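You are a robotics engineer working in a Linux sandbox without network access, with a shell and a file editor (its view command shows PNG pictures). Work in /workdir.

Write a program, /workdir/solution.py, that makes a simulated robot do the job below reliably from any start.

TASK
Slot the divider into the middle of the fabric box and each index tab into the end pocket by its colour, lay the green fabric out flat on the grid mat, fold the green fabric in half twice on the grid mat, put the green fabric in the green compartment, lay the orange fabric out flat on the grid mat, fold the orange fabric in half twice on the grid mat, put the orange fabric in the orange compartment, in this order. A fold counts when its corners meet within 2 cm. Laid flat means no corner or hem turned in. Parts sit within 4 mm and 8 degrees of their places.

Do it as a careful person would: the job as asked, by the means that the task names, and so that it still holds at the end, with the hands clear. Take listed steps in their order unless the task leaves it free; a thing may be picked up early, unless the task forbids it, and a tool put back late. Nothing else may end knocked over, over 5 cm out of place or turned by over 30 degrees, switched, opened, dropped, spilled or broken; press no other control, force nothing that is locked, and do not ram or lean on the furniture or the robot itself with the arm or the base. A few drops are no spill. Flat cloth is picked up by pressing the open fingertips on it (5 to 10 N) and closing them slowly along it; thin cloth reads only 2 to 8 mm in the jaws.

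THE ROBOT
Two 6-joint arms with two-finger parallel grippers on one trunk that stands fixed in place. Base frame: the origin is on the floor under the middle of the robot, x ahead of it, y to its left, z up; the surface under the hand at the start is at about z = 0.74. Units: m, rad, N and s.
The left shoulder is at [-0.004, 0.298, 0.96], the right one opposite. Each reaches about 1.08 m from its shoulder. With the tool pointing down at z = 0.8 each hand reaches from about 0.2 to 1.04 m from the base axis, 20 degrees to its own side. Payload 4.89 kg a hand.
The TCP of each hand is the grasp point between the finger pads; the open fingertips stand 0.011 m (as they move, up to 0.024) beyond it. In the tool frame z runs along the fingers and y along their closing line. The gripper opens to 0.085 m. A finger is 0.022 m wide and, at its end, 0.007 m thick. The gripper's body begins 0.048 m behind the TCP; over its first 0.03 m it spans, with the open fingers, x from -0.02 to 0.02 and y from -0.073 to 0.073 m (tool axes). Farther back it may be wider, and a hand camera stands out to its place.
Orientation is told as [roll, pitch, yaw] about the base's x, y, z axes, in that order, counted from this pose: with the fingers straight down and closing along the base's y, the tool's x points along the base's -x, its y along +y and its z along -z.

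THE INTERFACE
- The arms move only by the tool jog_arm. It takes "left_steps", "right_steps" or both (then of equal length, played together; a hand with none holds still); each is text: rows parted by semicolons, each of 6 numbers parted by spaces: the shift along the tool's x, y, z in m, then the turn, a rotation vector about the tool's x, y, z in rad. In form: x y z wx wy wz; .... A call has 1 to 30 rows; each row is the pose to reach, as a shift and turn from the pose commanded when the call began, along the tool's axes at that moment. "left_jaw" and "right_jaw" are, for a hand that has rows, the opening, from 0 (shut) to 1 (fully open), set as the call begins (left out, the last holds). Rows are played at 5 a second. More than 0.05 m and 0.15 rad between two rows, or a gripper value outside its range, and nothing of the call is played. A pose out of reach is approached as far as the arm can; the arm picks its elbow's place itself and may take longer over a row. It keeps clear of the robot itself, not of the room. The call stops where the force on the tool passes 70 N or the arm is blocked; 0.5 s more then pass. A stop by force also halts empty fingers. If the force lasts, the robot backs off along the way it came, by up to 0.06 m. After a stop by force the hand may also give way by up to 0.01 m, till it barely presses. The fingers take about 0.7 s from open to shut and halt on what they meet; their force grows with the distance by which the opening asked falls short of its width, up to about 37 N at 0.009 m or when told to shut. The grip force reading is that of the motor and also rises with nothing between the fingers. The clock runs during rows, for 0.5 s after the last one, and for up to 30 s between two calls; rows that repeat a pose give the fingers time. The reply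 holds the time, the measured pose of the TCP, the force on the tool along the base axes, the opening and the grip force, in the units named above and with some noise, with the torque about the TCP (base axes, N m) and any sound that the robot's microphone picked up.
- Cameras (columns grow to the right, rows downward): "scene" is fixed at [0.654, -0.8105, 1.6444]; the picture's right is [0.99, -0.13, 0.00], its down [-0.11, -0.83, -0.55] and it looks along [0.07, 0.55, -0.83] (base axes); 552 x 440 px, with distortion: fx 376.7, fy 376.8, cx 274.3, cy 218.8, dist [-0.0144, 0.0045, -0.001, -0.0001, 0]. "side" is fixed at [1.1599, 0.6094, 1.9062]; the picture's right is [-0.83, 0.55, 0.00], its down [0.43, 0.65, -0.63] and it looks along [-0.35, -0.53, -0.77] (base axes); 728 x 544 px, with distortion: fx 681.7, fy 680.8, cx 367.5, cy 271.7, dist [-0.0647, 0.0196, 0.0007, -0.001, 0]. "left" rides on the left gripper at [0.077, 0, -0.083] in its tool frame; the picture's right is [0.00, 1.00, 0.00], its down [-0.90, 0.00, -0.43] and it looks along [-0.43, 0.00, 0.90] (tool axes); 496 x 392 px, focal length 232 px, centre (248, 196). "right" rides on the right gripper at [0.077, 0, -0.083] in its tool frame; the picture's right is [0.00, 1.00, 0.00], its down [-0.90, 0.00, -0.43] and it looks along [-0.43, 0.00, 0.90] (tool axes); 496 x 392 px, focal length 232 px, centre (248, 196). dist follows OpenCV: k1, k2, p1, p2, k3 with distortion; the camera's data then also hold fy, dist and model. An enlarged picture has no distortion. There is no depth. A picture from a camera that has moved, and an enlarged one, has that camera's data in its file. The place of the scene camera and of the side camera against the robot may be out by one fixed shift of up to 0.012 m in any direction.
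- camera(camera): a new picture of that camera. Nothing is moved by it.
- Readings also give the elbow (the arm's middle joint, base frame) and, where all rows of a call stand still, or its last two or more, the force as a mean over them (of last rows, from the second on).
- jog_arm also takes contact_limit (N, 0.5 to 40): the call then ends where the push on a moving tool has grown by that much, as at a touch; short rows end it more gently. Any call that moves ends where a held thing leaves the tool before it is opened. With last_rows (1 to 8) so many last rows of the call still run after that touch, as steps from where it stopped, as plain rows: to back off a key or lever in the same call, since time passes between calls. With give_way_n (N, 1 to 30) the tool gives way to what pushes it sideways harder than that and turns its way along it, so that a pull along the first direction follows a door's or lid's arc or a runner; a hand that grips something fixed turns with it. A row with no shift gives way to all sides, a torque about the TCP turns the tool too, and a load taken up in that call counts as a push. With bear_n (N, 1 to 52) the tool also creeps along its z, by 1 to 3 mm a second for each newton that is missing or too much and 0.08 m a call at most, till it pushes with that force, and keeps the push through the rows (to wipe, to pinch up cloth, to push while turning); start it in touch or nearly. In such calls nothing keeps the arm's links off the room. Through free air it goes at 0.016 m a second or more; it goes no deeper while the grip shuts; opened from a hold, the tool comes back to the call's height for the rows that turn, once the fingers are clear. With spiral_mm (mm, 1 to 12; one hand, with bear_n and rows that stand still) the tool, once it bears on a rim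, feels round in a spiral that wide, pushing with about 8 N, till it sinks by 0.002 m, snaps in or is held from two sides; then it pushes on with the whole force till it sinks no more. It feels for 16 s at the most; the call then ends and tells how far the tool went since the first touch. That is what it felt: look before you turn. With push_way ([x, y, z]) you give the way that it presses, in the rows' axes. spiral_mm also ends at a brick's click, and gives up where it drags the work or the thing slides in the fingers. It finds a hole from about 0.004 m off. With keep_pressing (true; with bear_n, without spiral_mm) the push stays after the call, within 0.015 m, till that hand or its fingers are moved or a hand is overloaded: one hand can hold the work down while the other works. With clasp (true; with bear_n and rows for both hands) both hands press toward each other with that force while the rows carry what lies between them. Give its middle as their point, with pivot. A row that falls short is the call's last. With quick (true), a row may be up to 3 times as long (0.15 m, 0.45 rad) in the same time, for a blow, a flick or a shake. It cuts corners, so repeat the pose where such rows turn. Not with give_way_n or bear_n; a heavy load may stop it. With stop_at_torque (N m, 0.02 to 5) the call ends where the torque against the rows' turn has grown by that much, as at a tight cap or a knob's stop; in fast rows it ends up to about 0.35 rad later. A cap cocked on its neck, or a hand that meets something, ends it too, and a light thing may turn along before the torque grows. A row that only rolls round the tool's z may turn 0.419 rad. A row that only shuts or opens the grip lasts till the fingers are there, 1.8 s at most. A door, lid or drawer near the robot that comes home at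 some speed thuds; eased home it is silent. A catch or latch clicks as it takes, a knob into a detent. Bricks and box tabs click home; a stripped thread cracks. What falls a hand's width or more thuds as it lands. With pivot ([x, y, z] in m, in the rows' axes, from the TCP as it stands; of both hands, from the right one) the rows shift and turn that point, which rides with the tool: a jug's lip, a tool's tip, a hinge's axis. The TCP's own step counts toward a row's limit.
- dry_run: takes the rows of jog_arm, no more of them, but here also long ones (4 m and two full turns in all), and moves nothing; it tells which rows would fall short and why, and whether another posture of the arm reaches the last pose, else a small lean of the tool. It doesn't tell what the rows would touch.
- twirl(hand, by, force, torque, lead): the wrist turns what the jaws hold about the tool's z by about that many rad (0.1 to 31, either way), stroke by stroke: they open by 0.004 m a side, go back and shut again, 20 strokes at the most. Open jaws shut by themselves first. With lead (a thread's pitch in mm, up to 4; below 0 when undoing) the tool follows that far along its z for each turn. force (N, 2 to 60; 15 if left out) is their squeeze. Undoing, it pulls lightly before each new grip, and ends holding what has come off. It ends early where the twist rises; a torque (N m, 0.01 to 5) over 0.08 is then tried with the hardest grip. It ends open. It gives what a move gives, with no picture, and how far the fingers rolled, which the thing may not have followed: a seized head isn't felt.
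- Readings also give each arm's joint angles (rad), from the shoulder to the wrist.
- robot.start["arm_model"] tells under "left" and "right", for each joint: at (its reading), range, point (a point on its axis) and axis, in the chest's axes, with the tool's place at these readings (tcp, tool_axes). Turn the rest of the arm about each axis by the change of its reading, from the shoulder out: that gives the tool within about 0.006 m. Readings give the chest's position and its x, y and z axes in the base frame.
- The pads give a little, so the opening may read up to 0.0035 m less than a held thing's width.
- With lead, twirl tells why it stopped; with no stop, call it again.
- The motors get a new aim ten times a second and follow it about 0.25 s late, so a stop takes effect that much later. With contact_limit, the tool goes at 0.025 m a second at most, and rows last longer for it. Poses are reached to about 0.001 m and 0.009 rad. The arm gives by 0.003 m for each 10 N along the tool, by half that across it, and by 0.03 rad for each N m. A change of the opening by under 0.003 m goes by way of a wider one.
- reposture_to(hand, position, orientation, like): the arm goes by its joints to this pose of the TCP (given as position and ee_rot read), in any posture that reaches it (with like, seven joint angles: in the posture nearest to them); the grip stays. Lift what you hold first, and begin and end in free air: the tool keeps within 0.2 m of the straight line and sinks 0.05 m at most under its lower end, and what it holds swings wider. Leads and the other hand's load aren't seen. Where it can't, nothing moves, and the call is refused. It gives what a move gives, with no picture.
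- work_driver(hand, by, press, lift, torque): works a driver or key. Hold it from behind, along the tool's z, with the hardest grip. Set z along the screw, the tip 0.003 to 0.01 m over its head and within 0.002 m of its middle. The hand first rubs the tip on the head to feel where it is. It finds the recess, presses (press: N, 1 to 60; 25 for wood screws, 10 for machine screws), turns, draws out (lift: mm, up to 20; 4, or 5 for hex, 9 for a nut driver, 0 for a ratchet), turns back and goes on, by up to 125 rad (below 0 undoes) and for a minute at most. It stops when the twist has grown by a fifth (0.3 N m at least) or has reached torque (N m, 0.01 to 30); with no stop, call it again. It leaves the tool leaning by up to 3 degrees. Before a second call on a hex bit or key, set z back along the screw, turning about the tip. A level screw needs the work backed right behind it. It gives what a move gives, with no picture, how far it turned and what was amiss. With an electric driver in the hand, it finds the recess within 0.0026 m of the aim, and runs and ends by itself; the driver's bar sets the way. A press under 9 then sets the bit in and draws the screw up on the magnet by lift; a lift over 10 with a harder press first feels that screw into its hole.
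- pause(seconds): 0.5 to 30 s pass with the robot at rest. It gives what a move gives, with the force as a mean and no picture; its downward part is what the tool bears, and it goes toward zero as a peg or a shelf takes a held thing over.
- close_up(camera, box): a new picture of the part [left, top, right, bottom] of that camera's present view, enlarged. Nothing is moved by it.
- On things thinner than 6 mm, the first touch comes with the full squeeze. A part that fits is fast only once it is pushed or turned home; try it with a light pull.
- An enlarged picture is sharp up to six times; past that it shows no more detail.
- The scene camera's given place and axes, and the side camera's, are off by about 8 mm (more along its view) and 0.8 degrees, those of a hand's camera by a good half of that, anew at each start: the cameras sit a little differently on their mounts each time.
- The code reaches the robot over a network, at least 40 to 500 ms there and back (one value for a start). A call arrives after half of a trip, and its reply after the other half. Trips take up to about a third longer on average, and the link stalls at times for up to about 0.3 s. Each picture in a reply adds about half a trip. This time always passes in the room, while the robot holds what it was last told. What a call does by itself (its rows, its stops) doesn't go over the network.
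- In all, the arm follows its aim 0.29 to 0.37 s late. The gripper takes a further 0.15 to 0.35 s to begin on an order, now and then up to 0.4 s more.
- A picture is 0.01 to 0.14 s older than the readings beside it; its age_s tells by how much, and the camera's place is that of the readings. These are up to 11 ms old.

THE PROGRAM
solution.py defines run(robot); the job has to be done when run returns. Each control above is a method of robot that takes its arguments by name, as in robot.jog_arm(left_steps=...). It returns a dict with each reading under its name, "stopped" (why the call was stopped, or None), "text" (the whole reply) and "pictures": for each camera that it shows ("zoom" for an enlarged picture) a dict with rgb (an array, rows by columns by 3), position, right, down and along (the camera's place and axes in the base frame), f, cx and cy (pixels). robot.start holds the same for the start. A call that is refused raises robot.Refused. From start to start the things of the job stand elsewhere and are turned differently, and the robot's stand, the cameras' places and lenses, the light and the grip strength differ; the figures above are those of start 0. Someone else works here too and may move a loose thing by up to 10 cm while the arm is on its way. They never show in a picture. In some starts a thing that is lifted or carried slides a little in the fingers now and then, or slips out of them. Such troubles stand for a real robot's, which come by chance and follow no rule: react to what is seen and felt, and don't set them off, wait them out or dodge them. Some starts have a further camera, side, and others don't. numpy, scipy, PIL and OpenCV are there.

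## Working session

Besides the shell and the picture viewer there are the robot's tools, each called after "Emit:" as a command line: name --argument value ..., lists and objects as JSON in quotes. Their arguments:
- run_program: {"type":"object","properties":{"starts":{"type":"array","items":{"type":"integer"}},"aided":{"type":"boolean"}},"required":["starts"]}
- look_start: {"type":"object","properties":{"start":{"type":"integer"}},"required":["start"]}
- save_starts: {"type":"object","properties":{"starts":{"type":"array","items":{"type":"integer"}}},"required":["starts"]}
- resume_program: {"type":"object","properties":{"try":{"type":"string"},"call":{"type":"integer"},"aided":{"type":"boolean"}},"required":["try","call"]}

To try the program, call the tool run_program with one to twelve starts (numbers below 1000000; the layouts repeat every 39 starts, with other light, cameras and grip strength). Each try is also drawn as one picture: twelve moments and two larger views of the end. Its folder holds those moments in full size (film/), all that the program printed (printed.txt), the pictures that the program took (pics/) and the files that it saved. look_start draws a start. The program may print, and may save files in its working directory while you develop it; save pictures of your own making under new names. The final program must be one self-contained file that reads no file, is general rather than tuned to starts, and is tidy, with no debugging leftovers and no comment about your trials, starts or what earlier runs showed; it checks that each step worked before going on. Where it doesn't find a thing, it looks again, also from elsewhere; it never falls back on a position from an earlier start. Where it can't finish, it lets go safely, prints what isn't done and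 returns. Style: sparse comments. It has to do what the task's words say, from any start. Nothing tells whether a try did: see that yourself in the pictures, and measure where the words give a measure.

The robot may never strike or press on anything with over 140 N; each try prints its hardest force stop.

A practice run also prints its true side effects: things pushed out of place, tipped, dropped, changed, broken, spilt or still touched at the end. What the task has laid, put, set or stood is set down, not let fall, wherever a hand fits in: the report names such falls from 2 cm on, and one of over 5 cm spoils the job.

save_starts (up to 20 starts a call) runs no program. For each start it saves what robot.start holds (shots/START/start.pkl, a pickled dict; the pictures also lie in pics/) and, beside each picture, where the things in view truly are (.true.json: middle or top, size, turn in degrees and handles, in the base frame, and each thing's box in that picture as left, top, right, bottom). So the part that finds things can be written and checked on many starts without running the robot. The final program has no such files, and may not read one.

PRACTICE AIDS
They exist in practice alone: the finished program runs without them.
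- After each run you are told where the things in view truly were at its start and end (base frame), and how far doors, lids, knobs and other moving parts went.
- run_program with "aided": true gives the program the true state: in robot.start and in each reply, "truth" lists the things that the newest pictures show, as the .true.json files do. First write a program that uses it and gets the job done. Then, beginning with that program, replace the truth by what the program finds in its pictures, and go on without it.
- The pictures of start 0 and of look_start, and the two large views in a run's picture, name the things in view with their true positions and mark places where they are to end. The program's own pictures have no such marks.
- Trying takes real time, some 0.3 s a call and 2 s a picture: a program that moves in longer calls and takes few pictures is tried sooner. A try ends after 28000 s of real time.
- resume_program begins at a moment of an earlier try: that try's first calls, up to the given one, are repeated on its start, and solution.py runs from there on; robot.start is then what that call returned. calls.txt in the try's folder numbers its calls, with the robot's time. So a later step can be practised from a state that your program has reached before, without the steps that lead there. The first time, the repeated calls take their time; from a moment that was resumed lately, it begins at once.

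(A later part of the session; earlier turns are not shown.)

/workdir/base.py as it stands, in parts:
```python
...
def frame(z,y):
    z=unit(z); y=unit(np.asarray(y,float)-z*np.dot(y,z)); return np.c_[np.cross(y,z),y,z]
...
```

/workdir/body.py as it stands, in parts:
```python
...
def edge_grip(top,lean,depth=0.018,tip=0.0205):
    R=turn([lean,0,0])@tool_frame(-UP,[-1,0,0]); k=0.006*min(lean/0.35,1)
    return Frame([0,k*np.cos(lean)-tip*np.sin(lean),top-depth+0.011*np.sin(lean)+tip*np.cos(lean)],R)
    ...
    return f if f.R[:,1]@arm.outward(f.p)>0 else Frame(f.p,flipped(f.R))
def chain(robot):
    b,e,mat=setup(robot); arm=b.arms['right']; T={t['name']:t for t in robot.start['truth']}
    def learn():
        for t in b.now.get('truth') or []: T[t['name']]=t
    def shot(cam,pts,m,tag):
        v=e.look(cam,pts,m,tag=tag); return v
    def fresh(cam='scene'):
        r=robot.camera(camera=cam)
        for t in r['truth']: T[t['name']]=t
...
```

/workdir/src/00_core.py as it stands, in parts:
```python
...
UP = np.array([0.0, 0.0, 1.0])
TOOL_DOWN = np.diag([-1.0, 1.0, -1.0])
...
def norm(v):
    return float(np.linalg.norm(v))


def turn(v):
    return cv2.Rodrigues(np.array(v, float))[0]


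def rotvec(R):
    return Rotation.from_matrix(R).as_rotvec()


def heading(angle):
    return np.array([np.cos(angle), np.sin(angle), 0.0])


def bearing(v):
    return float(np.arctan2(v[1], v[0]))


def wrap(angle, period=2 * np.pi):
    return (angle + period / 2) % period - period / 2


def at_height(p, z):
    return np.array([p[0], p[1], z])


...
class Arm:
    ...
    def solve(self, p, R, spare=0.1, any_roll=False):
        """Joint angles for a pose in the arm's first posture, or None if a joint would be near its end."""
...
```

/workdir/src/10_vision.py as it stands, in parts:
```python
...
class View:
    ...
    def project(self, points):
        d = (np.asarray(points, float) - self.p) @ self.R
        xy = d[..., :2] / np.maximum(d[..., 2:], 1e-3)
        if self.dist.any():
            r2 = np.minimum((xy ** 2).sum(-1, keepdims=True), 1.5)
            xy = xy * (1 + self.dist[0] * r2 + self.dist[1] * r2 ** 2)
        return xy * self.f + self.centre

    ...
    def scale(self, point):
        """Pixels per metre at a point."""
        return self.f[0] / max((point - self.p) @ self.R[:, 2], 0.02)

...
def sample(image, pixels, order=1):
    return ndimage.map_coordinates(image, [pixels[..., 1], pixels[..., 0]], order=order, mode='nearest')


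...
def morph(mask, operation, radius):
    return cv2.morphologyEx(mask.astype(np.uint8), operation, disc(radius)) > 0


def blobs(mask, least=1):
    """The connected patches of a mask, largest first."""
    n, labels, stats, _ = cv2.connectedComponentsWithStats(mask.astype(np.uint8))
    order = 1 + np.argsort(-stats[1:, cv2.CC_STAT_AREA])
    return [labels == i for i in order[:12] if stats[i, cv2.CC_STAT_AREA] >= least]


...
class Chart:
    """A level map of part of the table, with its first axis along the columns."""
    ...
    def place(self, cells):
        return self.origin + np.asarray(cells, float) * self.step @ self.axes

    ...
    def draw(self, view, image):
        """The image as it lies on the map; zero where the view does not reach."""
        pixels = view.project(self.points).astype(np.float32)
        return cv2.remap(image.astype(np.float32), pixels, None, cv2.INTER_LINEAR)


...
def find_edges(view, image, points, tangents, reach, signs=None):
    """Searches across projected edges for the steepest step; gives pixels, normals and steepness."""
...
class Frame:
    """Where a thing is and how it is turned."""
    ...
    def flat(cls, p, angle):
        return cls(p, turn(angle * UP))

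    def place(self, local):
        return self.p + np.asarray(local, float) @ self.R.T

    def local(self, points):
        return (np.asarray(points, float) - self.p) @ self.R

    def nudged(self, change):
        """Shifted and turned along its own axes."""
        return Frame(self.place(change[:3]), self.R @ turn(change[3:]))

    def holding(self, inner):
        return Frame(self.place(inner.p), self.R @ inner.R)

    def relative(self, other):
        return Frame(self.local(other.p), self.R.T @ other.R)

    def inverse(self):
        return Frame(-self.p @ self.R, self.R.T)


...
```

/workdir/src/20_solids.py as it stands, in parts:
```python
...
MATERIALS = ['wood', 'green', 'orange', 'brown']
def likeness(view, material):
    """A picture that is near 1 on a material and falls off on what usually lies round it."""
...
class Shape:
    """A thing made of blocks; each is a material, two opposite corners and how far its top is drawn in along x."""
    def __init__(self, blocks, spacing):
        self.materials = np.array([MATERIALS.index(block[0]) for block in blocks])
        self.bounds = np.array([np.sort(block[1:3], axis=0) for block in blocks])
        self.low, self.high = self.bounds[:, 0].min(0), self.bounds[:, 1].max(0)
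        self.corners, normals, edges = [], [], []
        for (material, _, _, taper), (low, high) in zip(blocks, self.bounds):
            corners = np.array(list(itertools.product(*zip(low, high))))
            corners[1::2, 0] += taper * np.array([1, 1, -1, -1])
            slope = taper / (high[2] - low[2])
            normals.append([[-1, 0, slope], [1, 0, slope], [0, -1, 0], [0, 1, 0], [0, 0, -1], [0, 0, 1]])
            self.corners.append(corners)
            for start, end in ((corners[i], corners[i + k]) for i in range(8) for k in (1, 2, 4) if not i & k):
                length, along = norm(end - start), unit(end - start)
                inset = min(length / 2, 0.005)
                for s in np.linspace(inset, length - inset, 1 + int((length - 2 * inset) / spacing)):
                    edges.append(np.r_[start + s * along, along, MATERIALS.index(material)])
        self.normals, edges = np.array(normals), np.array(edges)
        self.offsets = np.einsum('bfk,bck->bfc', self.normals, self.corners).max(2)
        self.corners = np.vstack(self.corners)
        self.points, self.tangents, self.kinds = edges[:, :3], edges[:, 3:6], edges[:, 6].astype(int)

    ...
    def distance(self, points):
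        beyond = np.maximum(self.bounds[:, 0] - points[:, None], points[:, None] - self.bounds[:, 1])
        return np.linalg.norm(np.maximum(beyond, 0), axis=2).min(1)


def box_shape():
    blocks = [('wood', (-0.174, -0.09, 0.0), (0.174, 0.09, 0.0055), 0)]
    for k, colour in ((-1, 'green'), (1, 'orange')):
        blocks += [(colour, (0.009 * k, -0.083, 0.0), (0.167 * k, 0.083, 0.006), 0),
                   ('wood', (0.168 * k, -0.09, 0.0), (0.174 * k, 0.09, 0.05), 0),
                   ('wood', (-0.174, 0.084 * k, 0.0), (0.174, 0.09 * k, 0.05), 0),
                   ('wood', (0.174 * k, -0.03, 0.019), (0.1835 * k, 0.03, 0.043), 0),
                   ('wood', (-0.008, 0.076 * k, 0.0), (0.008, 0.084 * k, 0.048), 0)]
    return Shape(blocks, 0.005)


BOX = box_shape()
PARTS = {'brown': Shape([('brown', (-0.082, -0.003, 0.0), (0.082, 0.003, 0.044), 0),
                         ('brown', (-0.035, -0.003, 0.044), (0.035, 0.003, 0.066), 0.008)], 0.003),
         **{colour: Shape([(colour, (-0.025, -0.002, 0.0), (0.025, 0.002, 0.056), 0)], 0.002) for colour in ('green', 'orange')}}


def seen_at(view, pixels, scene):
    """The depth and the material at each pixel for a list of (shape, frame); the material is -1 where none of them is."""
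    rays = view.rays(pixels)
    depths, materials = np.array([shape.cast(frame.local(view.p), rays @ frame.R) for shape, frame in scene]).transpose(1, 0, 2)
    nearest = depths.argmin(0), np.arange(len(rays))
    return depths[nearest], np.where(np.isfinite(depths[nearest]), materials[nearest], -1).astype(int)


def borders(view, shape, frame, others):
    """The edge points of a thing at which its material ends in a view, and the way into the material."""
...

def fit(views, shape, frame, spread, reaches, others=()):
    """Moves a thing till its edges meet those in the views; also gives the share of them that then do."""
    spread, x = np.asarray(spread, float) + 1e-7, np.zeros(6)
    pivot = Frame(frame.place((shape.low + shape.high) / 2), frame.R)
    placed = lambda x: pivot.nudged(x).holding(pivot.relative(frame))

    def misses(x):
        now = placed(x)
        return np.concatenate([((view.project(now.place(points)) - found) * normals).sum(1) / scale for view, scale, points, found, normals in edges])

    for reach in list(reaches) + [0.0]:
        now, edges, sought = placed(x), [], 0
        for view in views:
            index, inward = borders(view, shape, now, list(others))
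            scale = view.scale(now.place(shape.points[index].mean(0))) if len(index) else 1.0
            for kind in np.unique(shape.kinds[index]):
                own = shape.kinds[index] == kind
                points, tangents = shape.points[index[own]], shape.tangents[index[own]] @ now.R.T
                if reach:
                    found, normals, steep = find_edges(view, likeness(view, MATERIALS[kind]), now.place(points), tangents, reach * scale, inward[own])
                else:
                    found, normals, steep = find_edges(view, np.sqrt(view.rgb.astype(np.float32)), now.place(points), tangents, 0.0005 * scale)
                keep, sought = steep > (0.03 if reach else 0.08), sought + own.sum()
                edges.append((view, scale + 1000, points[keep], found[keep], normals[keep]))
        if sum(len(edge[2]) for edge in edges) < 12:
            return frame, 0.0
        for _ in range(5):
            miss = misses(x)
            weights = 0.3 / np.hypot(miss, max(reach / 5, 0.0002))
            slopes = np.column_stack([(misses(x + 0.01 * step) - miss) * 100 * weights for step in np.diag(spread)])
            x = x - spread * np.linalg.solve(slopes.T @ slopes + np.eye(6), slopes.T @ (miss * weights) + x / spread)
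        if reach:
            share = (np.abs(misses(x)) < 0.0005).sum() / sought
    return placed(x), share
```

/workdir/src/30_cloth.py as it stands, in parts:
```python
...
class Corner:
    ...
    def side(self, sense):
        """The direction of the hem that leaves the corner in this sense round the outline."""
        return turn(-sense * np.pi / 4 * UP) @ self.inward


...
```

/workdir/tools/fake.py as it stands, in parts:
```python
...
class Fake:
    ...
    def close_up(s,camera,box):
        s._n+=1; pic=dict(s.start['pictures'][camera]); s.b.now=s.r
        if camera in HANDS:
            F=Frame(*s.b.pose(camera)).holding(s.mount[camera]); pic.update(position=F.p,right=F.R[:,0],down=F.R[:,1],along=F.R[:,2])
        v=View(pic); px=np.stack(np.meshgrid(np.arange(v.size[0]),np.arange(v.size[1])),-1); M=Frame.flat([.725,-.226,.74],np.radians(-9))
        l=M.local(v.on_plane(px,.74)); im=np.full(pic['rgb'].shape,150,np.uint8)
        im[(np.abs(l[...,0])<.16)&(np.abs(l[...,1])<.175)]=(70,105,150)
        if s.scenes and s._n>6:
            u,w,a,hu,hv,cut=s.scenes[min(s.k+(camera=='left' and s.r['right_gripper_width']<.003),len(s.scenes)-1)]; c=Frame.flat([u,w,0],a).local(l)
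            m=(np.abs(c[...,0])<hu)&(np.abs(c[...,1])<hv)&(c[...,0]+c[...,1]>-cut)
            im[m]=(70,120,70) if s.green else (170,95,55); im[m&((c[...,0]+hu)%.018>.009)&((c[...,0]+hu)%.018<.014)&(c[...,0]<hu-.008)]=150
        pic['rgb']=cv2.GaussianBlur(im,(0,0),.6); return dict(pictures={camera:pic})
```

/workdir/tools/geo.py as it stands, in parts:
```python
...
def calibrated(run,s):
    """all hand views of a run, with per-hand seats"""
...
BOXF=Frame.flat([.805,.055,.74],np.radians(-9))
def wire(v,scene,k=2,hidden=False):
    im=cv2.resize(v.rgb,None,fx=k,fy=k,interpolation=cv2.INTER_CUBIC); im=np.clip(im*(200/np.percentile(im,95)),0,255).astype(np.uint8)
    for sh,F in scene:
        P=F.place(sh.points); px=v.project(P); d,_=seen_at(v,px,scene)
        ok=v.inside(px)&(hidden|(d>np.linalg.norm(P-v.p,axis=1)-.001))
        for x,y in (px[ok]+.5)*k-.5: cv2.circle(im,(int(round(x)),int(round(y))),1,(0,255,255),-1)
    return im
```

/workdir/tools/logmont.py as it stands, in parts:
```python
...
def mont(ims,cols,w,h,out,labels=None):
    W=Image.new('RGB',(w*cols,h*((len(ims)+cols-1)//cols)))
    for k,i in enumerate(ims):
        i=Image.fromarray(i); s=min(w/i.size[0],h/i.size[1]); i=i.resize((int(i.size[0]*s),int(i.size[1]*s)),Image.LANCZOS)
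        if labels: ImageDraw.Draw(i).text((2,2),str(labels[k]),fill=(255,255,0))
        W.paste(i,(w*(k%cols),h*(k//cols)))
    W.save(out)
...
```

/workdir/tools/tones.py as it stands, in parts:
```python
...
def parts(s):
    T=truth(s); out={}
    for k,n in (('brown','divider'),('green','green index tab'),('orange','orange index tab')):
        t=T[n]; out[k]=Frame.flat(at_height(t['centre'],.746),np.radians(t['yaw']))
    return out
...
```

```bash
cd /workdir; sed -i "s/(colour, (0.009 \* k, -0.083, 0.0), (0.167 \* k, 0.083, 0.006), 0)/(colour, (0.008 * k, -0.081, 0.0), (0.166 * k, 0.081, 0.006), 0)/" src/20_solids.py; cd tools; cat > t3.py <<'E'
from tones import *
import time
res=collections.defaultdict(list)
for s in (0,1,2,3,4,5,8,11):
    V=calibrated('020',s)
    for v in [v for v in V if v.tag=='box'][:4 if s%4==0 else 1]:
        t=time.time(); F,sh=fit([v],BOX,BOXF,[.01,.01,.01,.02,.02,.05],(.006,.003,.0015,.001)); r=BOXF.relative(F)
        print(s,(r.p*1000).round(1),np.degrees(rotvec(r.R)).round(2),round(sh,2),'%.2f'%(time.time()-t))
        idx,inw=borders(v,BOX,F,[]); P=F.place(BOX.points[idx]); sc=v.scale(P.mean(0))
        f,n,st=find_edges(v,np.sqrt(v.rgb.astype(np.float32)),P,BOX.tangents[idx]@F.R.T,.0015*sc)
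        sg=np.sign(((v.project(P+1e-4*inw)-v.project(P))*n).sum(1))
        for i,m,k in zip(idx,((f-v.project(P))*n).sum(1)*sg/sc*1000,st):
            p=np.where(np.abs(BOX.tangents[i])>.5,9,BOX.points[i])
            if k>.08: res[(MATERIALS[BOX.kinds[i]],)+tuple(p.round(4))].append(m)
for k in sorted(res):
    if len(res[k])>25: print(k[0],*k[1:],len(res[k]),'inward',np.percentile(res[k],[25,50,75]).round(2))
E
python3 t3.py
```

```text
0 [-1.8 -0.5  0.1] [ 0.2  -0.74  0.02] 0.86 0.25
0 [-2.   0.   0.5] [ 0.26 -0.04 -0.11] 0.87 0.22
0 [ 0.5  2.1 -3.8] [ 0.85 -0.45 -0.55] 0.56 0.18
0 [ 0.3 -1.  -0.3] [ 0.16  0.09 -0.14] 0.66 0.20
1 [-1.3  1.5 -0.2] [ 0.19 -0.8   0.22] 0.78 0.21
2 [-0.8  1.2 -0.2] [ 0.24 -0.18 -0.07] 0.78 0.21
3 [ 0.7 -0.3  0.7] [ 0.42  0.17 -0.03] 0.78 0.24
4 [ 0.2 -0.9  2.5] [1.19 1.11 0.33] 0.78 0.14
4 [-3.2 -0.4  0.2] [ 0.61 -0.06  0.24] 0.85 0.14
4 [-0.8  3.1 -2.5] [-0.74 -0.32 -0.17] 0.58 0.16
4 [-0.6 -0.   0.3] [0.2  0.16 0.04] 0.65 0.18
5 [0.5 1.6 0.6] [ 0.32  0.38 -0.15] 0.79 0.18
8 [-1.6  0.2  1.2] [ 0.31 -0.42  0.01] 0.86 0.16
8 [-1.6  0.4 -0.2] [ 0.03  0.37 -0.13] 0.88 0.16
8 [ 0.1 -0.2  1.5] [-0.62  0.5   0.24] 0.66 0.20
8 [ 0.5 -0.8 -0.6] [ 0.21 -0.04  0.16] 0.66 0.24
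11 [-1.2  0.6  0.9] [ 0.36  0.09 -0.12] 0.79 0.24
green -0.166 9.0 0.006 171 inward [-0.83 -0.15 -0.01]
green -0.008 9.0 0.006 480 inward [0.02 0.36 2.23]
green 9.0 -0.081 0.006 403 inward [-2.52 -2.1  -1.55]
green 9.0 0.081 0.006 333 inward [-0.64 -0.4  -0.21]
orange 0.008 9.0 0.006 239 inward [1.76 1.95 2.17]
orange 0.166 9.0 0.006 501 inward [-0.84 -0.41  0.09]
orange 9.0 -0.081 0.006 389 inward [-1.93 -1.48  1.25]
orange 9.0 0.081 0.006 388 inward [-0.54 -0.25 -0.04]
wood -0.1835 9.0 0.043 40 inward [-0.35 -0.22 -0.1 ]
wood -0.174 9.0 0.05 105 inward [0.   0.25 0.58]
wood 0.008 -0.076 9.0 30 inward [-1.61  0.16  1.43]
wood 0.008 0.076 9.0 48 inward [0.89 2.19 2.57]
wood 0.174 9.0 0.05 418 inward [0.08 0.57 1.78]
wood 0.1835 9.0 0.043 74 inward [-0.03  0.27  0.93]
wood 9.0 -0.09 0.0 158 inward [-0.1  -0.    0.17]
wood 9.0 -0.09 0.05 763 inward [-0.11  0.01  0.17]
wood 9.0 -0.084 0.05 88 inward [-0.09  0.03  1.19]
wood 9.0 0.084 0.05 142 inward [-0.1  -0.02  0.05]
wood 9.0 0.09 0.0 359 inward [-0.11  0.03  0.46]
wood 9.0 0.09 0.05 836 inward [0.1  0.39 0.97]
```

```bash
cd /workdir; sed -i "s/(colour, (0.008 \* k, -0.081, 0.0), (0.166 \* k, 0.081, 0.006), 0)/(colour, (0.01 * k, -0.083, 0.0), (0.167 * k, 0.083, 0.006), 0)/" src/20_solids.py; cd tools; python3 t3.py | tail -19;  cat > t1.py <<'E'
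from tones import *
V=calibrated('020',4); ims=[]
for i,v in enumerate(V):
    if v.tag=='box' and len(ims)<8 and V[i+1].tag=='detail':
        F,sh=fit(V[i:i+5],BOX,BOXF,[.01,.01,.01,.02,.02,.05],(.006,.003,.0015,.001))
        ims+=[wire(w,[(BOX,F)]) for w in V[i+1:i+5]]
mont(ims,4,490,400,'../view/a.png')
E
python3 t1.py
```

```text
green -0.01 9.0 0.006 531 inward [0.02 0.14 0.22]
green 9.0 -0.083 0.006 417 inward [-0.26 -0.    0.2 ]
green 9.0 0.083 0.006 332 inward [0.29 0.7  0.96]
orange 0.01 9.0 0.006 326 inward [0.24 0.35 0.54]
orange 0.167 9.0 0.006 509 inward [-0.32  0.07  0.33]
orange 9.0 -0.083 0.006 407 inward [-0.25 -0.04  0.29]
orange 9.0 0.083 0.006 376 inward [0.25 0.65 1.08]
wood -0.1835 9.0 0.043 40 inward [-0.93 -0.85 -0.61]
wood -0.174 9.0 0.05 106 inward [-0.45 -0.25 -0.02]
wood 0.008 -0.076 9.0 29 inward [-0.12  0.1   0.25]
wood 0.008 0.076 9.0 46 inward [0.51 0.74 0.95]
wood 0.174 9.0 0.05 421 inward [-0.04  0.41  2.24]
wood 0.1835 9.0 0.043 80 inward [-0.51  0.27  3.2 ]
wood 9.0 -0.09 0.0 140 inward [-0.18 -0.1   0.02]
wood 9.0 -0.09 0.05 721 inward [-0.28 -0.04  0.14]
wood 9.0 -0.084 0.05 107 inward [-0.19 -0.09 -0.02]
wood 9.0 0.084 0.05 142 inward [-0.09 -0.03  0.03]
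wood 9.0 0.09 0.0 357 inward [-0.1   0.06  0.37]
wood 9.0 0.09 0.05 842 inward [-0.13 -0.05  0.04]
```

View /workdir/view/a.png

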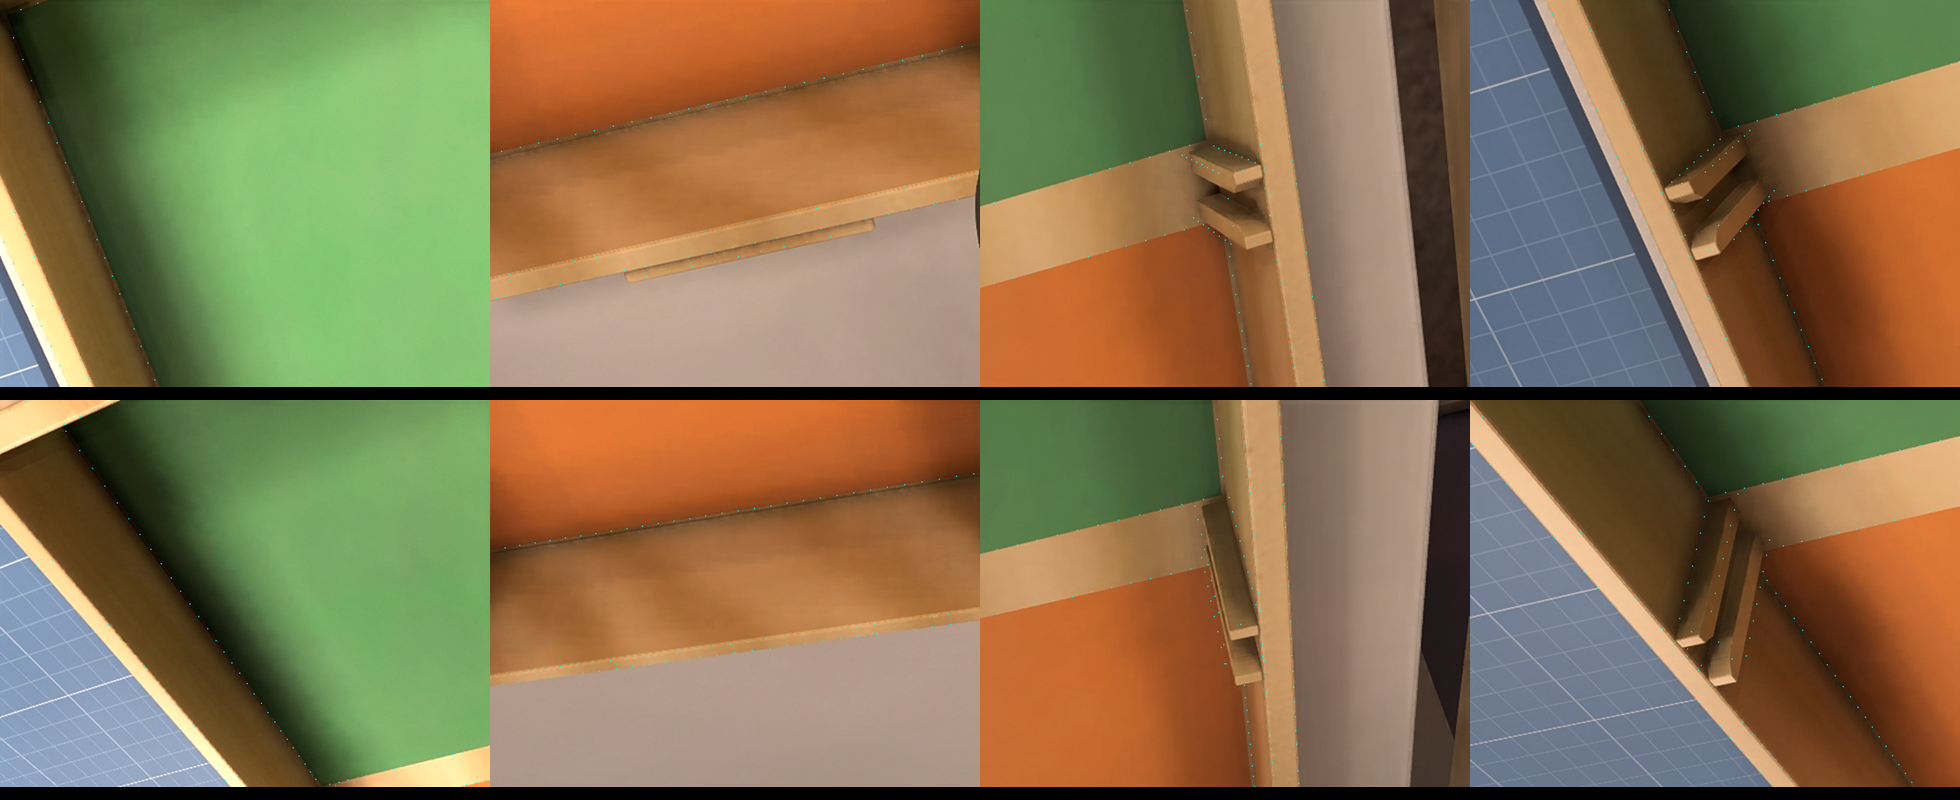

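```bash
cd /workdir; sed -i "s/(colour, (0.01 \* k, -0.083, 0.0), (0.167 \* k, 0.083, 0.006), 0)/(colour, (0.0102 * k, -0.0827, 0.0), (0.167 * k, 0.0827, 0.0062), 0)/" src/20_solids.py; cd tools; cat > t4.py <<'E'
from tones import *
exec(open('../body.py').read().split('def chain')[0].replace('PARTS=','PP='))
def tool(r): return Frame(r['right_position'],Rotation.from_euler('xyz',r['right_ee_rot']).as_matrix()@TOOL_DOWN)
def fingers(w): return Shape([('wood',(-.011,k*w/2,-.06),(.011,k*(w/2+.012),.0205),0) for k in(1,-1)],1)
def rel(B,F): r=B.relative(F); return '%s %s'%((r.p*1000).round(1),np.degrees(rotvec(turn([0,0,np.pi/2])@r.R)).round(1))
ims=[]
for s in (0,1,2,3,4,5,8,11):
    V=calibrated('020',s); hov=[i for i,v in enumerate(V) if v.tag=='hover']
    for c,i in zip(('green','orange'),hov[-2:]):
        v=V[i]; T=tool(v.read)
        if v.read['right_gripper_width']<.03: continue
        lean=np.arccos(-T.R[2,2]); g=edge_grip(.056,round(lean/np.radians(5))*np.radians(5)); H0=T.holding(g.inverse()); hand=(fingers(.05),T)
        H,sh=fit([v,V[i+1]],PARTS[c],H0,[.002,.003,.002,.03,.02,.02],(.004,.002,.001),[hand])
        B,sb=fit([v,V[i+1]],BOX,BOXF,[.003,.003,.002,.005,.005,.02],(.004,.002,.001),[hand,(PARTS[c],H)])
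        j=[k for k in range(i,len(V)) if V[k].tag=='after'][0]; T2=tool(V[j-1].read); G=T.relative(H)
        S0=B.holding(Frame.flat([.177*(1 if c=='orange' else -1),0,.022],-np.pi/2))
        B2,sb2=fit(V[j:j+2],BOX,B,[.003,.003,.002,.005,.005,.02],(.004,.002,.001),[(PARTS[c],S0),(fingers(.068),tool(V[j].read))])
        S,ss=fit(V[j:j+2],PARTS[c],S0,[.003,.004,.003,.05,.03,.04],(.004,.002,.001),[(BOX,B2),(fingers(.068),tool(V[j].read))])
        print(s,c[0],'inhand',(H0.local(H.p)*1000).round(1),'%.2f box'%sh,(BOXF.local(B.p)*1000).round(1),'%.2f'%sb,'| hover',rel(B,H),'| down',rel(B,T2.holding(G)),'| after',rel(B2,S),'%.2f %.2f'%(sb2,ss))
        if s in (0,3): ims+=[wire(v,[(BOX,B),(PARTS[c],H),hand]),wire(V[j],[(BOX,B2),(PARTS[c],S)])]
mont(ims,4,490,400,'../view/a.png')
E
python3 t4.py | sed 's/  */ /g'
```

```text
0 g inhand [-0.9 3.8 -3.3] 0.92 box [ 1.6 -0.5 -0.6] 0.62 | hover [-175.3 0.8 57.5] [ 3.7 1.4 -0.1] | down [-173.2 1.2 19.1] [3.8 1.3 0.7] | after [-177.2 0.4 22.2] [-0.1 0.2 0.1] 0.67 0.80
0 o inhand [ 0.4 3.3 -5.2] 0.70 box [-0.4 0.8 -0.5] 0.82 | hover [182. 1.4 54.5] [0.4 0.3 0.3] | down [178.2 -2.6 22.1] [0.6 0.1 0.1] | after [177.7 -0.6 21.3] [0.1 0. 0.3] 0.72 0.74
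1 g inhand [ 1.2 -1.8 -1. ] 0.74 box [-0.7 -1.4 -0.3] 0.61 | hover [-179.9 -3.6 58.1] [-0.2 -1.5 0.2] | down [-175.2 -1. 20.2] [-0.2 -0.5 0.2] | after [-176.9 -0.4 22.6] [-0.6 0.1 -0.2] 0.73 0.75
1 o inhand [ 0.3 -1.1 -2.2] 0.97 box [-2.9 1.7 0.1] 0.92 | hover [178.2 -3.2 55.5] [ 1.1 -0.2 0.3] | down [179.4 1.4 21.5] [1.2 0.1 0.7] | after [178.8 0.8 20.5] [ 0. -0. 0.] 0.78 0.89
2 g inhand [ 2.3 3.1 -3.9] 0.99 box [ 0.3 -2.3 -1.1] 0.69 | hover [-172.8 1.1 58.4] [3.3 0.3 0.3] | down [-175.8 -0.8 19.6] [3.4 0.3 0.3] | after [-177.6 -0.3 21. ] [-0.6 0.6 -0.1] 0.80 0.98
2 o inhand [ 2.5 -0.1 1.1] 0.98 box [-2.1 0.3 -0.1] 0.89 | hover [176.9 -2.3 60.9] [ 0.3 -0.1 0.4] | down [180.8 -2.2 21.1] [ 0.9 -0.2 0.2] | after [179.4 -1.4 20.8] [-0.1 0. 0.3] 0.79 0.96
3 g inhand [-0.5 1.8 -2.5] 0.92 box [ 1. 0.2 -0.6] 0.61 | hover [-176.6 -3.6 60.7] [ 3.8 -0.1 0.5] | down [-174. 2.1 18.9] [ 3.7 -0. 0. ] | after [-176.9 0.8 22. ] [-0.3 0. 0.2] 0.76 1.00
3 o inhand [-2. -0.7 -2.4] 0.93 box [-0.4 2.8 -1.2] 0.84 | hover [176.2 2.3 62.1] [0.9 1.8 0.4] | down [167.4 -3.2 9.1] [-0.2 1.7 0.1] | after [176.3 -2.8 21.7] [ 0. -0. -0.] 0.69 0.06
4 o inhand [ 0.2 3.3 -1. ] 0.93 box [-2.3 0.4 0.5] 0.90 | hover [181.5 -5.2 58.4] [ 0.8 -0.3 -0.4] | down [182.2 -0.2 20.9] [ 0.5 -0.2 -0.3] | after [178.5 1.2 21.4] [ 0.1 -0.1 0.1] 0.84 0.82
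5 g inhand [-2.5 -0.4 -1.5] 0.98 box [-0.6 2.4 -1.1] 0.72 | hover [-177.2 1. 59.7] [ 3.6 1.3 -0.1] | down [-174.5 -0.3 18.8] [ 3.4 0.6 -0. ] | after [-177.5 -0.4 21.6] [-0.9 0. -0.2] 0.78 1.00
5 o inhand [-1.5 -2. -1.9] 0.97 box [-2.1 0.6 -0.5] 0.85 | hover [178.5 2.2 59.8] [ 1.2 -0.1 -0.2] | down [179.6 -0.6 21.9] [ 2.1 -0.3 0.3] | after [180.4 -0.5 20.1] [ 0.1 -0.2 -0.1] 0.77 0.96
8 g inhand [-2.4 2.4 -3.3] 0.91 box [ 1. 1.4 -0.8] 0.75 | hover [-178.4 2.1 58.9] [ 2.9 0.9 -0.3] | down [-175.7 0.6 41.8] [ 3.3 0.2 -0.2] | after [-176.9 0.1 21.7] [ 0.1 0.1 -0.2] 0.80 0.00
8 o inhand [-1. -0.2 1.9] 0.95 box [-0. 0.9 -1.2] 0.90 | hover [175.2 0. 60.4] [ 0.8 -0.2 0.3] | down [178.8 -0.9 22. ] [ 1.2 0.1 -0.3] | after [178. -0.5 21.7] [-0. -0.1 0.1] 0.82 0.87
11 g inhand [ 1.9 -0.6 -0.7] 0.74 box [-0.8 -2. -0.2] 0.56 | hover [-177.3 -2.1 60.7] [-0.1 0. 0.3] | down [-175.6 1.2 20.4] [-0.7 0.1 -0.3] | after [-177.2 0.8 22.7] [-0.7 0. 0.1] 0.66 0.80
11 o inhand [1.5 0.4 0.1] 0.96 box [-2.8 -0.6 -0.4] 0.81 | hover [179.9 0.5 62.2] [0.7 0.8 0.4] | down [180.6 -0.8 21.4] [0.8 0.8 0.4] | after [178.7 -0.4 21.4] [0.1 0. 0.1] 0.78 0.60
```

View /workdir/view/a.png

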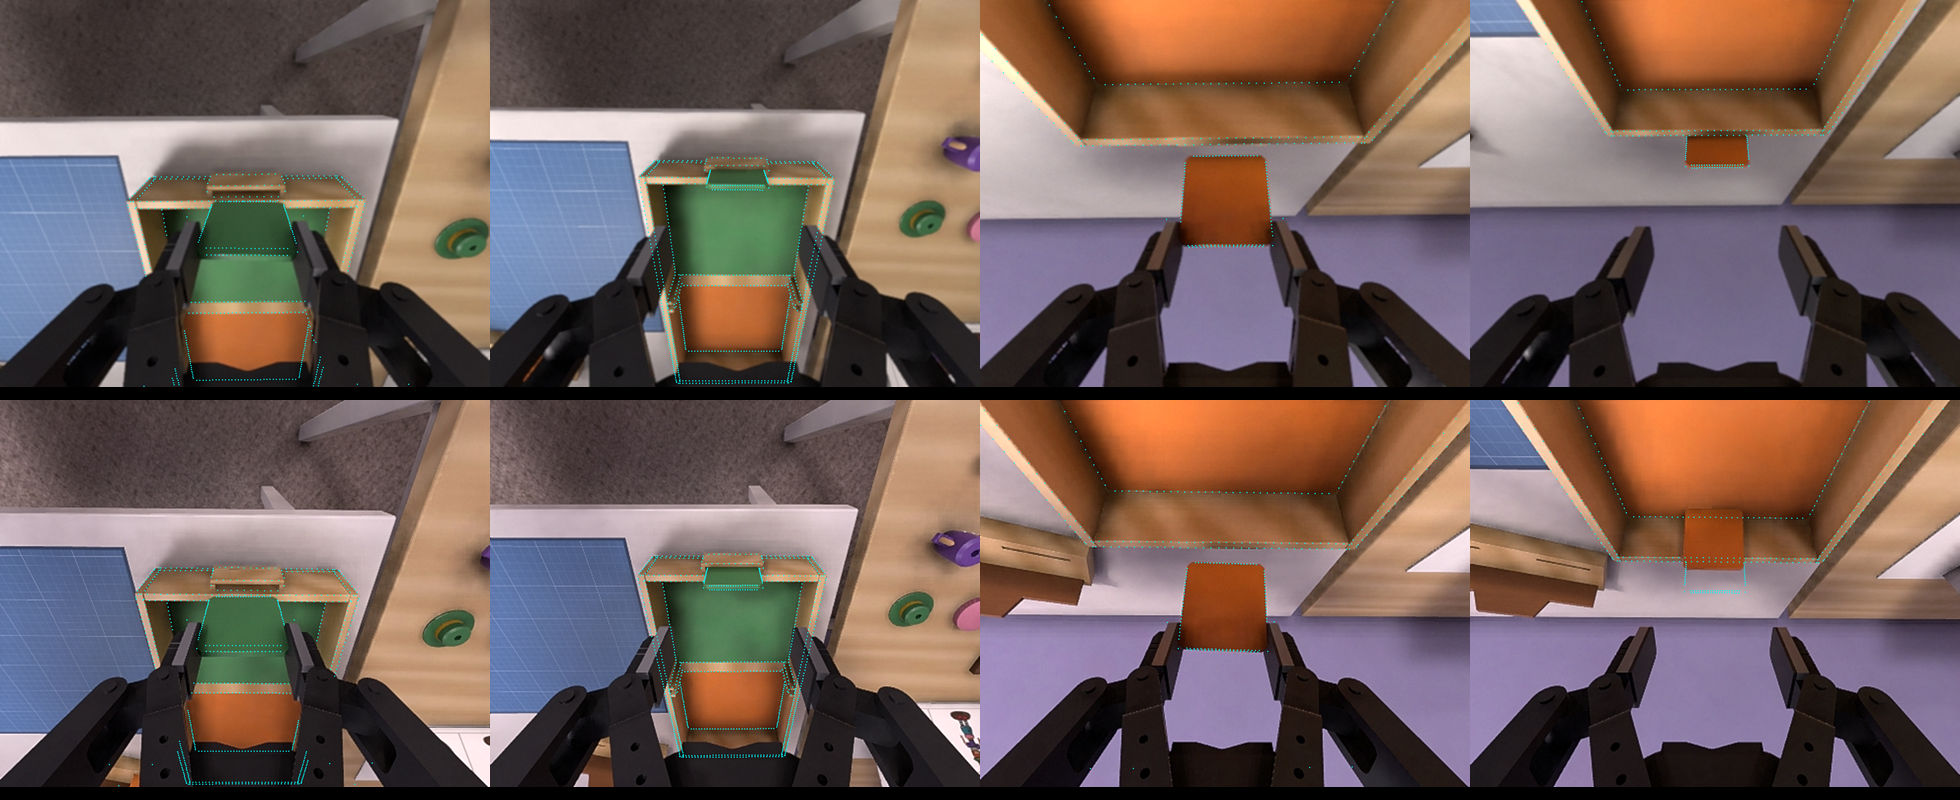

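```bash
cd /workdir; grep -h " mat " runs/020_start*/notes.txt | cut -c1-70; python3 - <<'E'
s=open('src/20_solids.py').read()
i=s.index('def fit(')
s=s[:i]+'''def fit(views, shape, frame, spread, reaches, others=()):
    """Moves a thing till its edges meet those in the views; also gives the share of them that then do.

    The spread tells how far off it may be: sideways, in height, in tilt and in heading."""
    spread, x = np.repeat(spread, [2, 1, 2, 1]), np.zeros(6)
    pivot = Frame.flat(frame.place(shape.middle), 0.0)
    placed = lambda x: pivot.nudged(x).holding(pivot.relative(frame))

    def misses(x):
        now = placed(x)
        return np.concatenate([((view.project(now.place(points)) - found) * normals).sum(1) / scale for view, scale, points, found, normals in edges])

    for reach in list(reaches) + [0.0]:
        now, edges, sought = placed(x), [], 0
        for view in views:
            index, inward = borders(view, shape, now, list(others))
            for kind in np.unique(shape.kinds[index]):
                own = shape.kinds[index] == kind
                points, tangents = shape.points[index[own]], shape.tangents[index[own]] @ now.R.T
                scale = view.scale(now.place(points.mean(0)))
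                if reach:
                    found, normals, steep = find_edges(view, likeness(view, MATERIALS[kind]), now.place(points), tangents, reach * scale, inward[own])
                else:
                    found, normals, steep = find_edges(view, np.sqrt(view.rgb.astype(np.float32)), now.place(points), tangents, 0.0005 * scale)
                keep, sought = steep > (0.03 if reach else 0.08), sought + own.sum()
                edges.append((view, scale + 1000, points[keep], found[keep], normals[keep]))
        if sum(len(edge[2]) for edge in edges) < 12:
            return frame, 0.0
        for _ in range(5):
            miss = misses(x)
            weights = 0.3 / np.hypot(miss, max(reach / 5, 0.0002))
            slopes = np.column_stack([(misses(x + 0.01 * step) - miss) * 100 * weights for step in np.diag(spread)])
            x = x - spread * np.linalg.solve(slopes.T @ slopes + np.eye(6), slopes.T @ (miss * weights) + x / spread)
        if reach:
            share = (np.abs(misses(x)) < 0.0004).sum() / sought
    return placed(x), share


def spot_box(views, table):
    """The box's rough place, from the plain green and orange floors that lie side by side."""
    chart, best = Chart(np.array([0.8, 0.0, table + 0.015]), (0.55, 0.9), 0.004), (0.0, None)
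    for view in views:
        floors = [blobs(morph(chart.draw(view, likeness(view, colour)) > 0.7, cv2.MORPH_OPEN, 6), 300)[:3] for colour in ('green', 'orange')]
        for green, orange in itertools.product(*floors):
            a, b = chart.points[green].mean(0), chart.points[orange].mean(0)
            score = min(green.sum(), orange.sum()) * (abs(norm(b - a) - 0.177) < 0.04)
            if score > best[0]:
                best = (score, Frame.flat(at_height((a + b) / 2, table), bearing(b - a)))
    return best[1]


def spot_part(views, name, centre, half):
    """The likeliest frames of a part, standing or lying, by how well its outline covers its colour."""
    shape, found = PARTS[name], []
    images = [cv2.GaussianBlur(np.minimum(likeness(view, name), 1), (0, 0), 0.001 * view.scale(centre)) for view in views]
    grid = np.array(list(itertools.product(*[np.linspace(a - 0.006, b + 0.006, n) for a, b, n in zip(shape.low, shape.high, (int(120 * shape.high[0]) + 5, 1, 8))])))
    grid[:, 1] = 0.0
    gap = shape.distance(grid)
    for stance, height in ((0.0, 0.004), (0.0, 0.03), (np.pi / 2, 0.003)):
        shown = grid[:, 2] > (-1 if stance else 0.018)
        inside, ring = shown & (gap == 0), shown & (gap > 0.003) & (gap < 0.012)
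        points, worth = grid[inside | ring], (inside / inside.sum() - ring / ring.sum())[inside | ring]
        anchor = grid[inside].mean(0)
        chart = Chart(centre + (height + (0 if stance else anchor[2])) * UP, (half, half), 0.004)
        cover = np.mean([chart.draw(view, image) for view, image in zip(views, images)], axis=0)
        cover[morph(cover > 0.45, cv2.MORPH_OPEN, 13)] = 0
        places = chart.points[cover > 0.45][np.argsort(-cover[cover > 0.45])[:1500]]
        options = []
        for yaw in np.arange(0, 2 * np.pi if stance and name == 'brown' else np.pi, np.pi / 16) if len(places) else ():
            R = turn(yaw * UP) @ turn([stance, 0, 0])
            facing = [np.abs((places - view.p) @ R[:, 1]) / np.linalg.norm(places - view.p, axis=1) + 0.1 for view in views]
            scores = [sample(image, view.project(places[:, None] + (points - anchor) @ R.T), 0) @ worth for view, image in zip(views, images)]
            scores = np.average(scores, axis=0, weights=facing)
            options.append((scores.max(), Frame(places[scores.argmax()] - R @ anchor, R)))
        found += [option for i, option in enumerate(options) if option[0] >= max(options[i - 1][0], options[(i + 1) % len(options)][0], 0.3)]
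    return [frame for _, frame in sorted(found, key=lambda option: -option[0])[:4]]


def settled(shape, frame):
    """The frame set exactly upright or flat, if it nearly is."""
    for axis in frame.R.T[1:]:
        if abs(axis[2]) > 0.995:
            R = turn(np.cross(axis, UP * np.sign(axis[2]))) @ frame.R
            return Frame(frame.place(shape.middle) - R @ shape.middle, R)
    return frame
'''
s=s.replace("""        self.corners, normals, edges = [], [], []
""","""        self.middle = (self.low + self.high) / 2
        self.corners, normals, edges = [], [], []
""")
s=s.replace('''def seen_at(''','''RACKS = {name: Shape([('wood', (-shape.high[0] - 0.018, -0.022, -0.006), (shape.high[0] + 0.018, 0.022, 0.016), 0)], 1.0) for name, shape in PARTS.items()}


def hand_shape(opening):
    blocks = [('wood', (-0.038, -0.045, -0.3), (0.038, 0.045, -0.055), 0)]
    for k in (1, -1):
        blocks += [('wood', (-0.012, k * (opening / 2 + 0.0005), -0.02), (0.012, k * (opening / 2 + 0.014), 0.024), 0),
                   ('wood', (-0.02, k * max(opening / 2 - 0.005, 0.004), -0.09), (0.02, k * (0.05 + 0.3 * opening), -0.014), 0)]
    return Shape(blocks, 1.0)


def seen_at(''').replace("0.002) for colour in ('green', 'orange')}}\n\n\nRACKS","0.002) for colour in ('green', 'orange')}}\nRACKS")
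open('src/20_solids.py','w').write(s)
E
cd tools; cat > t2.py <<'E'
from tones import *
import time
for s in (0,1,2,3,4,5,8,11):
    V=calibrated('020',s); P=parts(s); vs=[v for v in V if v.tag=='rack'][:2]; wide=[v for v in V if v.tag=='wide']+[v for v in V if v.tag=='cal' and v.cam=='right'][1:2]
    B=spot_box([v for v in V if v.tag in('wide','cal') and v.cam=='right'],.74); print(s,'box',B and (BOXF.local(B.p).round(3),np.degrees(bearing(B.R[:,0])).round(1)))
    for c in PARTS:
        t=time.time(); W=spot_part(wide,c,MATF.p-.002*UP,.5); t1=time.time()-t
        C=spot_part(vs,c,at_height(P['brown'].p,.74),.2); t2=time.time()-t-t1
        R=[fit(vs,PARTS[c],F,(.008,.006,.1,.15),(.008,.004,.002,.001),[(RACKS[c],F)]*(F.R[2,2]>.9)) for F in C]
        F,sh=max(R,key=lambda r:r[1]); F=settled(PARTS[c],F); r=P[c].relative(F)
        print('  ',c,'wide',[int(1000*norm(w.place(PARTS[c].middle)-P[c].place(PARTS[c].middle))) for w in W],'shares',np.round([r[1] for r in R],2),(r.p*1000).round(1),np.degrees(wrap(bearing(r.R[:,0]),np.pi)).round(1),round(F.R[2,2],3),'%.1f %.1f'%(t1,t2))
E
python3 t2.py
```

```text
[26 46 54] mat [ 0.7262 -0.2259  0.7413] -9.422837254142605 {'left': a
[26 39 47] mat [ 0.7244 -0.2252  0.7401] -8.57991287449256 {'left': ar
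[26 41 48] mat [ 0.724  -0.2272  0.7372] -8.859582020440778 {'left': a
[26 38 49] mat [ 0.7255 -0.2269  0.7382] -8.9773076167187 {'left': arr
[26 38 46] mat [ 0.7258 -0.2249  0.7424] -9.223114394537834 {'left': a
[26 49 56] mat [ 0.7253 -0.226   0.7398] -9.038349508024323 {'left': a
[26 41 47] mat [ 0.7241 -0.2247  0.741 ] -8.410531260765934 {'left': a
[26 42 50] mat [ 0.7256 -0.225   0.7419] -8.814808459883192 {'left': a
0 box (array([-0.003,  0.012,  0.   ]), np.float64(-9.3))Traceback (most recent call last):
  File "/workdir/tools/t2.py", line 9, in <module>
    R=[fit(vs,PARTS[c],F,(.008,.006,.1,.15),(.008,.004,.002,.001),[(RACKS[c],F)]*(F.R[2,2]>.9)) for F in C]
                                                                  ~~~~~~~~~~~~~~^^~~~~~~~~~~~~
TypeError: can't multiply sequence by non-int of type 'numpy.bool'
```

```bash
cd /workdir/tools; sed -i 's/\*(F.R\[2,2\]>.9)/*int(F.R[2,2]>.9)/' t2.py; python3 t2.py | sed 's/  */ /g'
```

```text
0 box (array([-0.003, 0.012, 0. ]), np.float64(-9.3))
 brown wide [52, 20, 38, 53] shares [0.7 0.3 0.08 0.14] [-1.6 2.7 -8.7] -0.4 1.0 2.3 1.4
 green wide [4, 28, 44, 44] shares [0.8 0.88 0.22 0.4 ] [-0.1 1. -2.1] -1.0 1.0 0.5 0.2
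 orange wide [5, 28, 45, 48] shares [0.73 0.29] [-1.3 1.5 -1.6] -0.8 1.0 0.5 0.2
1 box (array([-0.004, 0.012, 0. ]), np.float64(-9.5))
 brown wide [3, 38, 17, 41] shares [0.75 0.28 0.1 0.12] [-0.1 -0.8 -7.7] -0.4 1.0 1.7 1.2
 green wide [7, 32, 48, 49] shares [0.84 0.35 0.31 0.28] [ 0.8 -1.7 -1.5] -0.6 1.0 0.4 0.2
 orange wide [38, 2, 17, 28] shares [0.81 0.29 0.24 0.26] [-0.4 -0.6 -0.1] -0.7 1.0 0.4 0.1
2 box (array([-0.003, 0.009, 0. ]), np.float64(-9.3))
 brown wide [5, 33, 18, 40] shares [0.67 0.37 0.11 0.15] [ 0.9 2.5 -5.1] 0.1 1.0 2.3 1.5
 green wide [6, 33, 21, 49] shares [0.88 0.36 0.34 0.27] [ 2. 1.5 -2.1] -0.2 1.0 0.4 0.1
 orange wide [4, 41, 24, 31] shares [0.88 0.26 0.37 0.34] [ 0.7 1.5 -0.7] -0.8 1.0 0.6 0.1
3 box (array([-0.001, 0.012, 0. ]), np.float64(-9.4))
 brown wide [34, 4, 19, 43] shares [0.82 0.3 0.19 0.12] [-1. 0.6 -2.2] 0.1 1.0 2.2 1.3
 green wide [4, 32, 49, 52] shares [0.96 0.36 0.3 0.24] [-0.8 0.3 -2.2] -0.2 1.0 0.6 0.2
 orange wide [6, 34, 24, 30] shares [0.84 0.32 0.23 0.39] [-1.6 0.7 -1.8] -0.3 1.0 0.7 0.2
4 box (array([-0.006, 0.012, 0. ]), np.float64(-9.0))
 brown wide [5, 28, 35, 59] shares [0.86 0.21 0.19 0.14] [-0.2 1.5 -2.4] 0.3 1.0 2.1 1.4
 green wide [3, 30, 30, 46] shares [0.77 0.06 0.34 0.14] [ 0.2 1.7 -1.3] -0.7 1.0 0.7 0.2
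 orange wide [4, 29, 48, 48] shares [0.83 0.23 0.43 0.35] [-0. 0.7 -1. ] -0.8 1.0 0.7 0.2
5 box (array([-0.008, 0.012, 0. ]), np.float64(-8.8))
 brown wide [32, 23, 42, 45] shares [0.71 0.34 0.11 0.09] [-0.4 -0.6 -4.9] 0.4 1.0 2.5 1.3
 green wide [4, 30, 43, 43] shares [0.79 0.31 0.39 0.24] [ 0.1 -0.8 -1.6] 0.6 1.0 0.5 0.2
 orange wide [5, 39, 13, 29] shares [0.81 0.35 0.37] [-0.2 -1. -2.1] 0.3 1.0 0.8 0.2
8 box (array([-0.005, 0.013, 0. ]), np.float64(-8.8))
 brown wide [5, 34, 33, 58] shares [0.66 0.21 0.24 0.1 ] [-1.4 1.5 -2.9] 0.7 1.0 1.7 1.1
 green wide [3, 32, 50, 50] shares [0.73 0.1 0.13 0.33] [-0.9 1. -1.9] -0.2 1.0 0.6 0.2
 orange wide [6, 34, 53, 53] shares [0.78 0.38 0.16 0.32] [-1. 0.2 -1.4] 0.1 1.0 0.5 0.1
11 box (array([-0.005, 0.01 , 0. ]), np.float64(-9.4))
 brown wide [4, 33, 16, 40] shares [0.78 0.4 0.16 0.11] [ 1.8 0.7 -7.6] 0.0 1.0 2.1 1.2
 green wide [2, 31, 46, 46] shares [0.8 0.29 0.31 0.23] [ 1.9 -1. -1.2] -0.1 1.0 0.4 0.1
 orange wide [40, 2, 13, 31] shares [0.78 0.33 0.42 0.17] [ 1.8 -0.2 -0.3] -0.6 1.0 0.5 0.2
```

```bash
cd /workdir/tools; cat > t3.py <<'E'
from tones import *
res=collections.defaultdict(list); S=PARTS['brown']; ims=[]
for s in (0,1,2,3,4,5,8,11):
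    V=calibrated('020',s); P=parts(s); vs=[v for v in V if v.tag=='rack']; oth=[(RACKS['brown'],P['brown'])]+[(PARTS[c],P[c]) for c in('green','orange')]
    F,sh=fit(vs,S,P['brown'],(.004,.0005,.005,.05),(.002,.001),oth)
    if s in(0,11): ims+=[wire(v,[(S,F)]+oth[1:])[100:-60,100:-100] for v in vs[:2]]
    for v in vs:
        idx,inw=borders(v,S,F,oth); Q=F.place(S.points[idx]); sc=v.scale(Q.mean(0))
        f,n,st=find_edges(v,np.sqrt(v.rgb.astype(np.float32)),Q,S.tangents[idx]@F.R.T,.0015*sc)
        sg=np.sign(((v.project(Q+1e-4*inw)-v.project(Q))*n).sum(1))
        for i,m,k in zip(idx,((f-v.project(Q))*n).sum(1)*sg/sc*1000,st):
            p=np.where(np.abs(S.tangents[i])>.5,9,S.points[i])
            if k>.08: res[(round(p[0],3),round(p[2],3) if p[2]<1 else 9)].append(m)
for k in sorted(res):
    if len(res[k])>8: print(*k,len(res[k]),'inward',np.percentile(res[k],[25,50,75]).round(2))
mont(ims,2,900,620,'../view/a.png')
E
python3 t3.py
```

```text
-0.082 0.044 18 inward [-0.4  -0.13  0.28]
-0.082 9 129 inward [-0.2   0.1   0.64]
-0.032 9 10 inward [0.53 0.59 0.7 ]
-0.031 9 10 inward [0.77 0.9  0.95]
-0.03 9 11 inward [1.01 1.2  1.29]
-0.029 9 12 inward [1.29 1.41 1.64]
-0.027 0.066 12 inward [1.4  1.51 1.71]
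0.029 9 16 inward [0.15 1.46 1.87]
0.03 9 18 inward [0.07 1.47 1.8 ]
0.031 9 18 inward [-0.07  1.26  1.56]
0.032 9 18 inward [-0.04  1.04  1.27]
0.033 9 16 inward [-0.24  0.63  1.03]
0.082 0.044 10 inward [-0.24 -0.12  0.28]
0.082 9 144 inward [-0.28 -0.05  0.11]
9.0 0.044 468 inward [-0.08  0.04  0.47]
9.0 0.066 270 inward [-0.15 -0.01  0.38]
```

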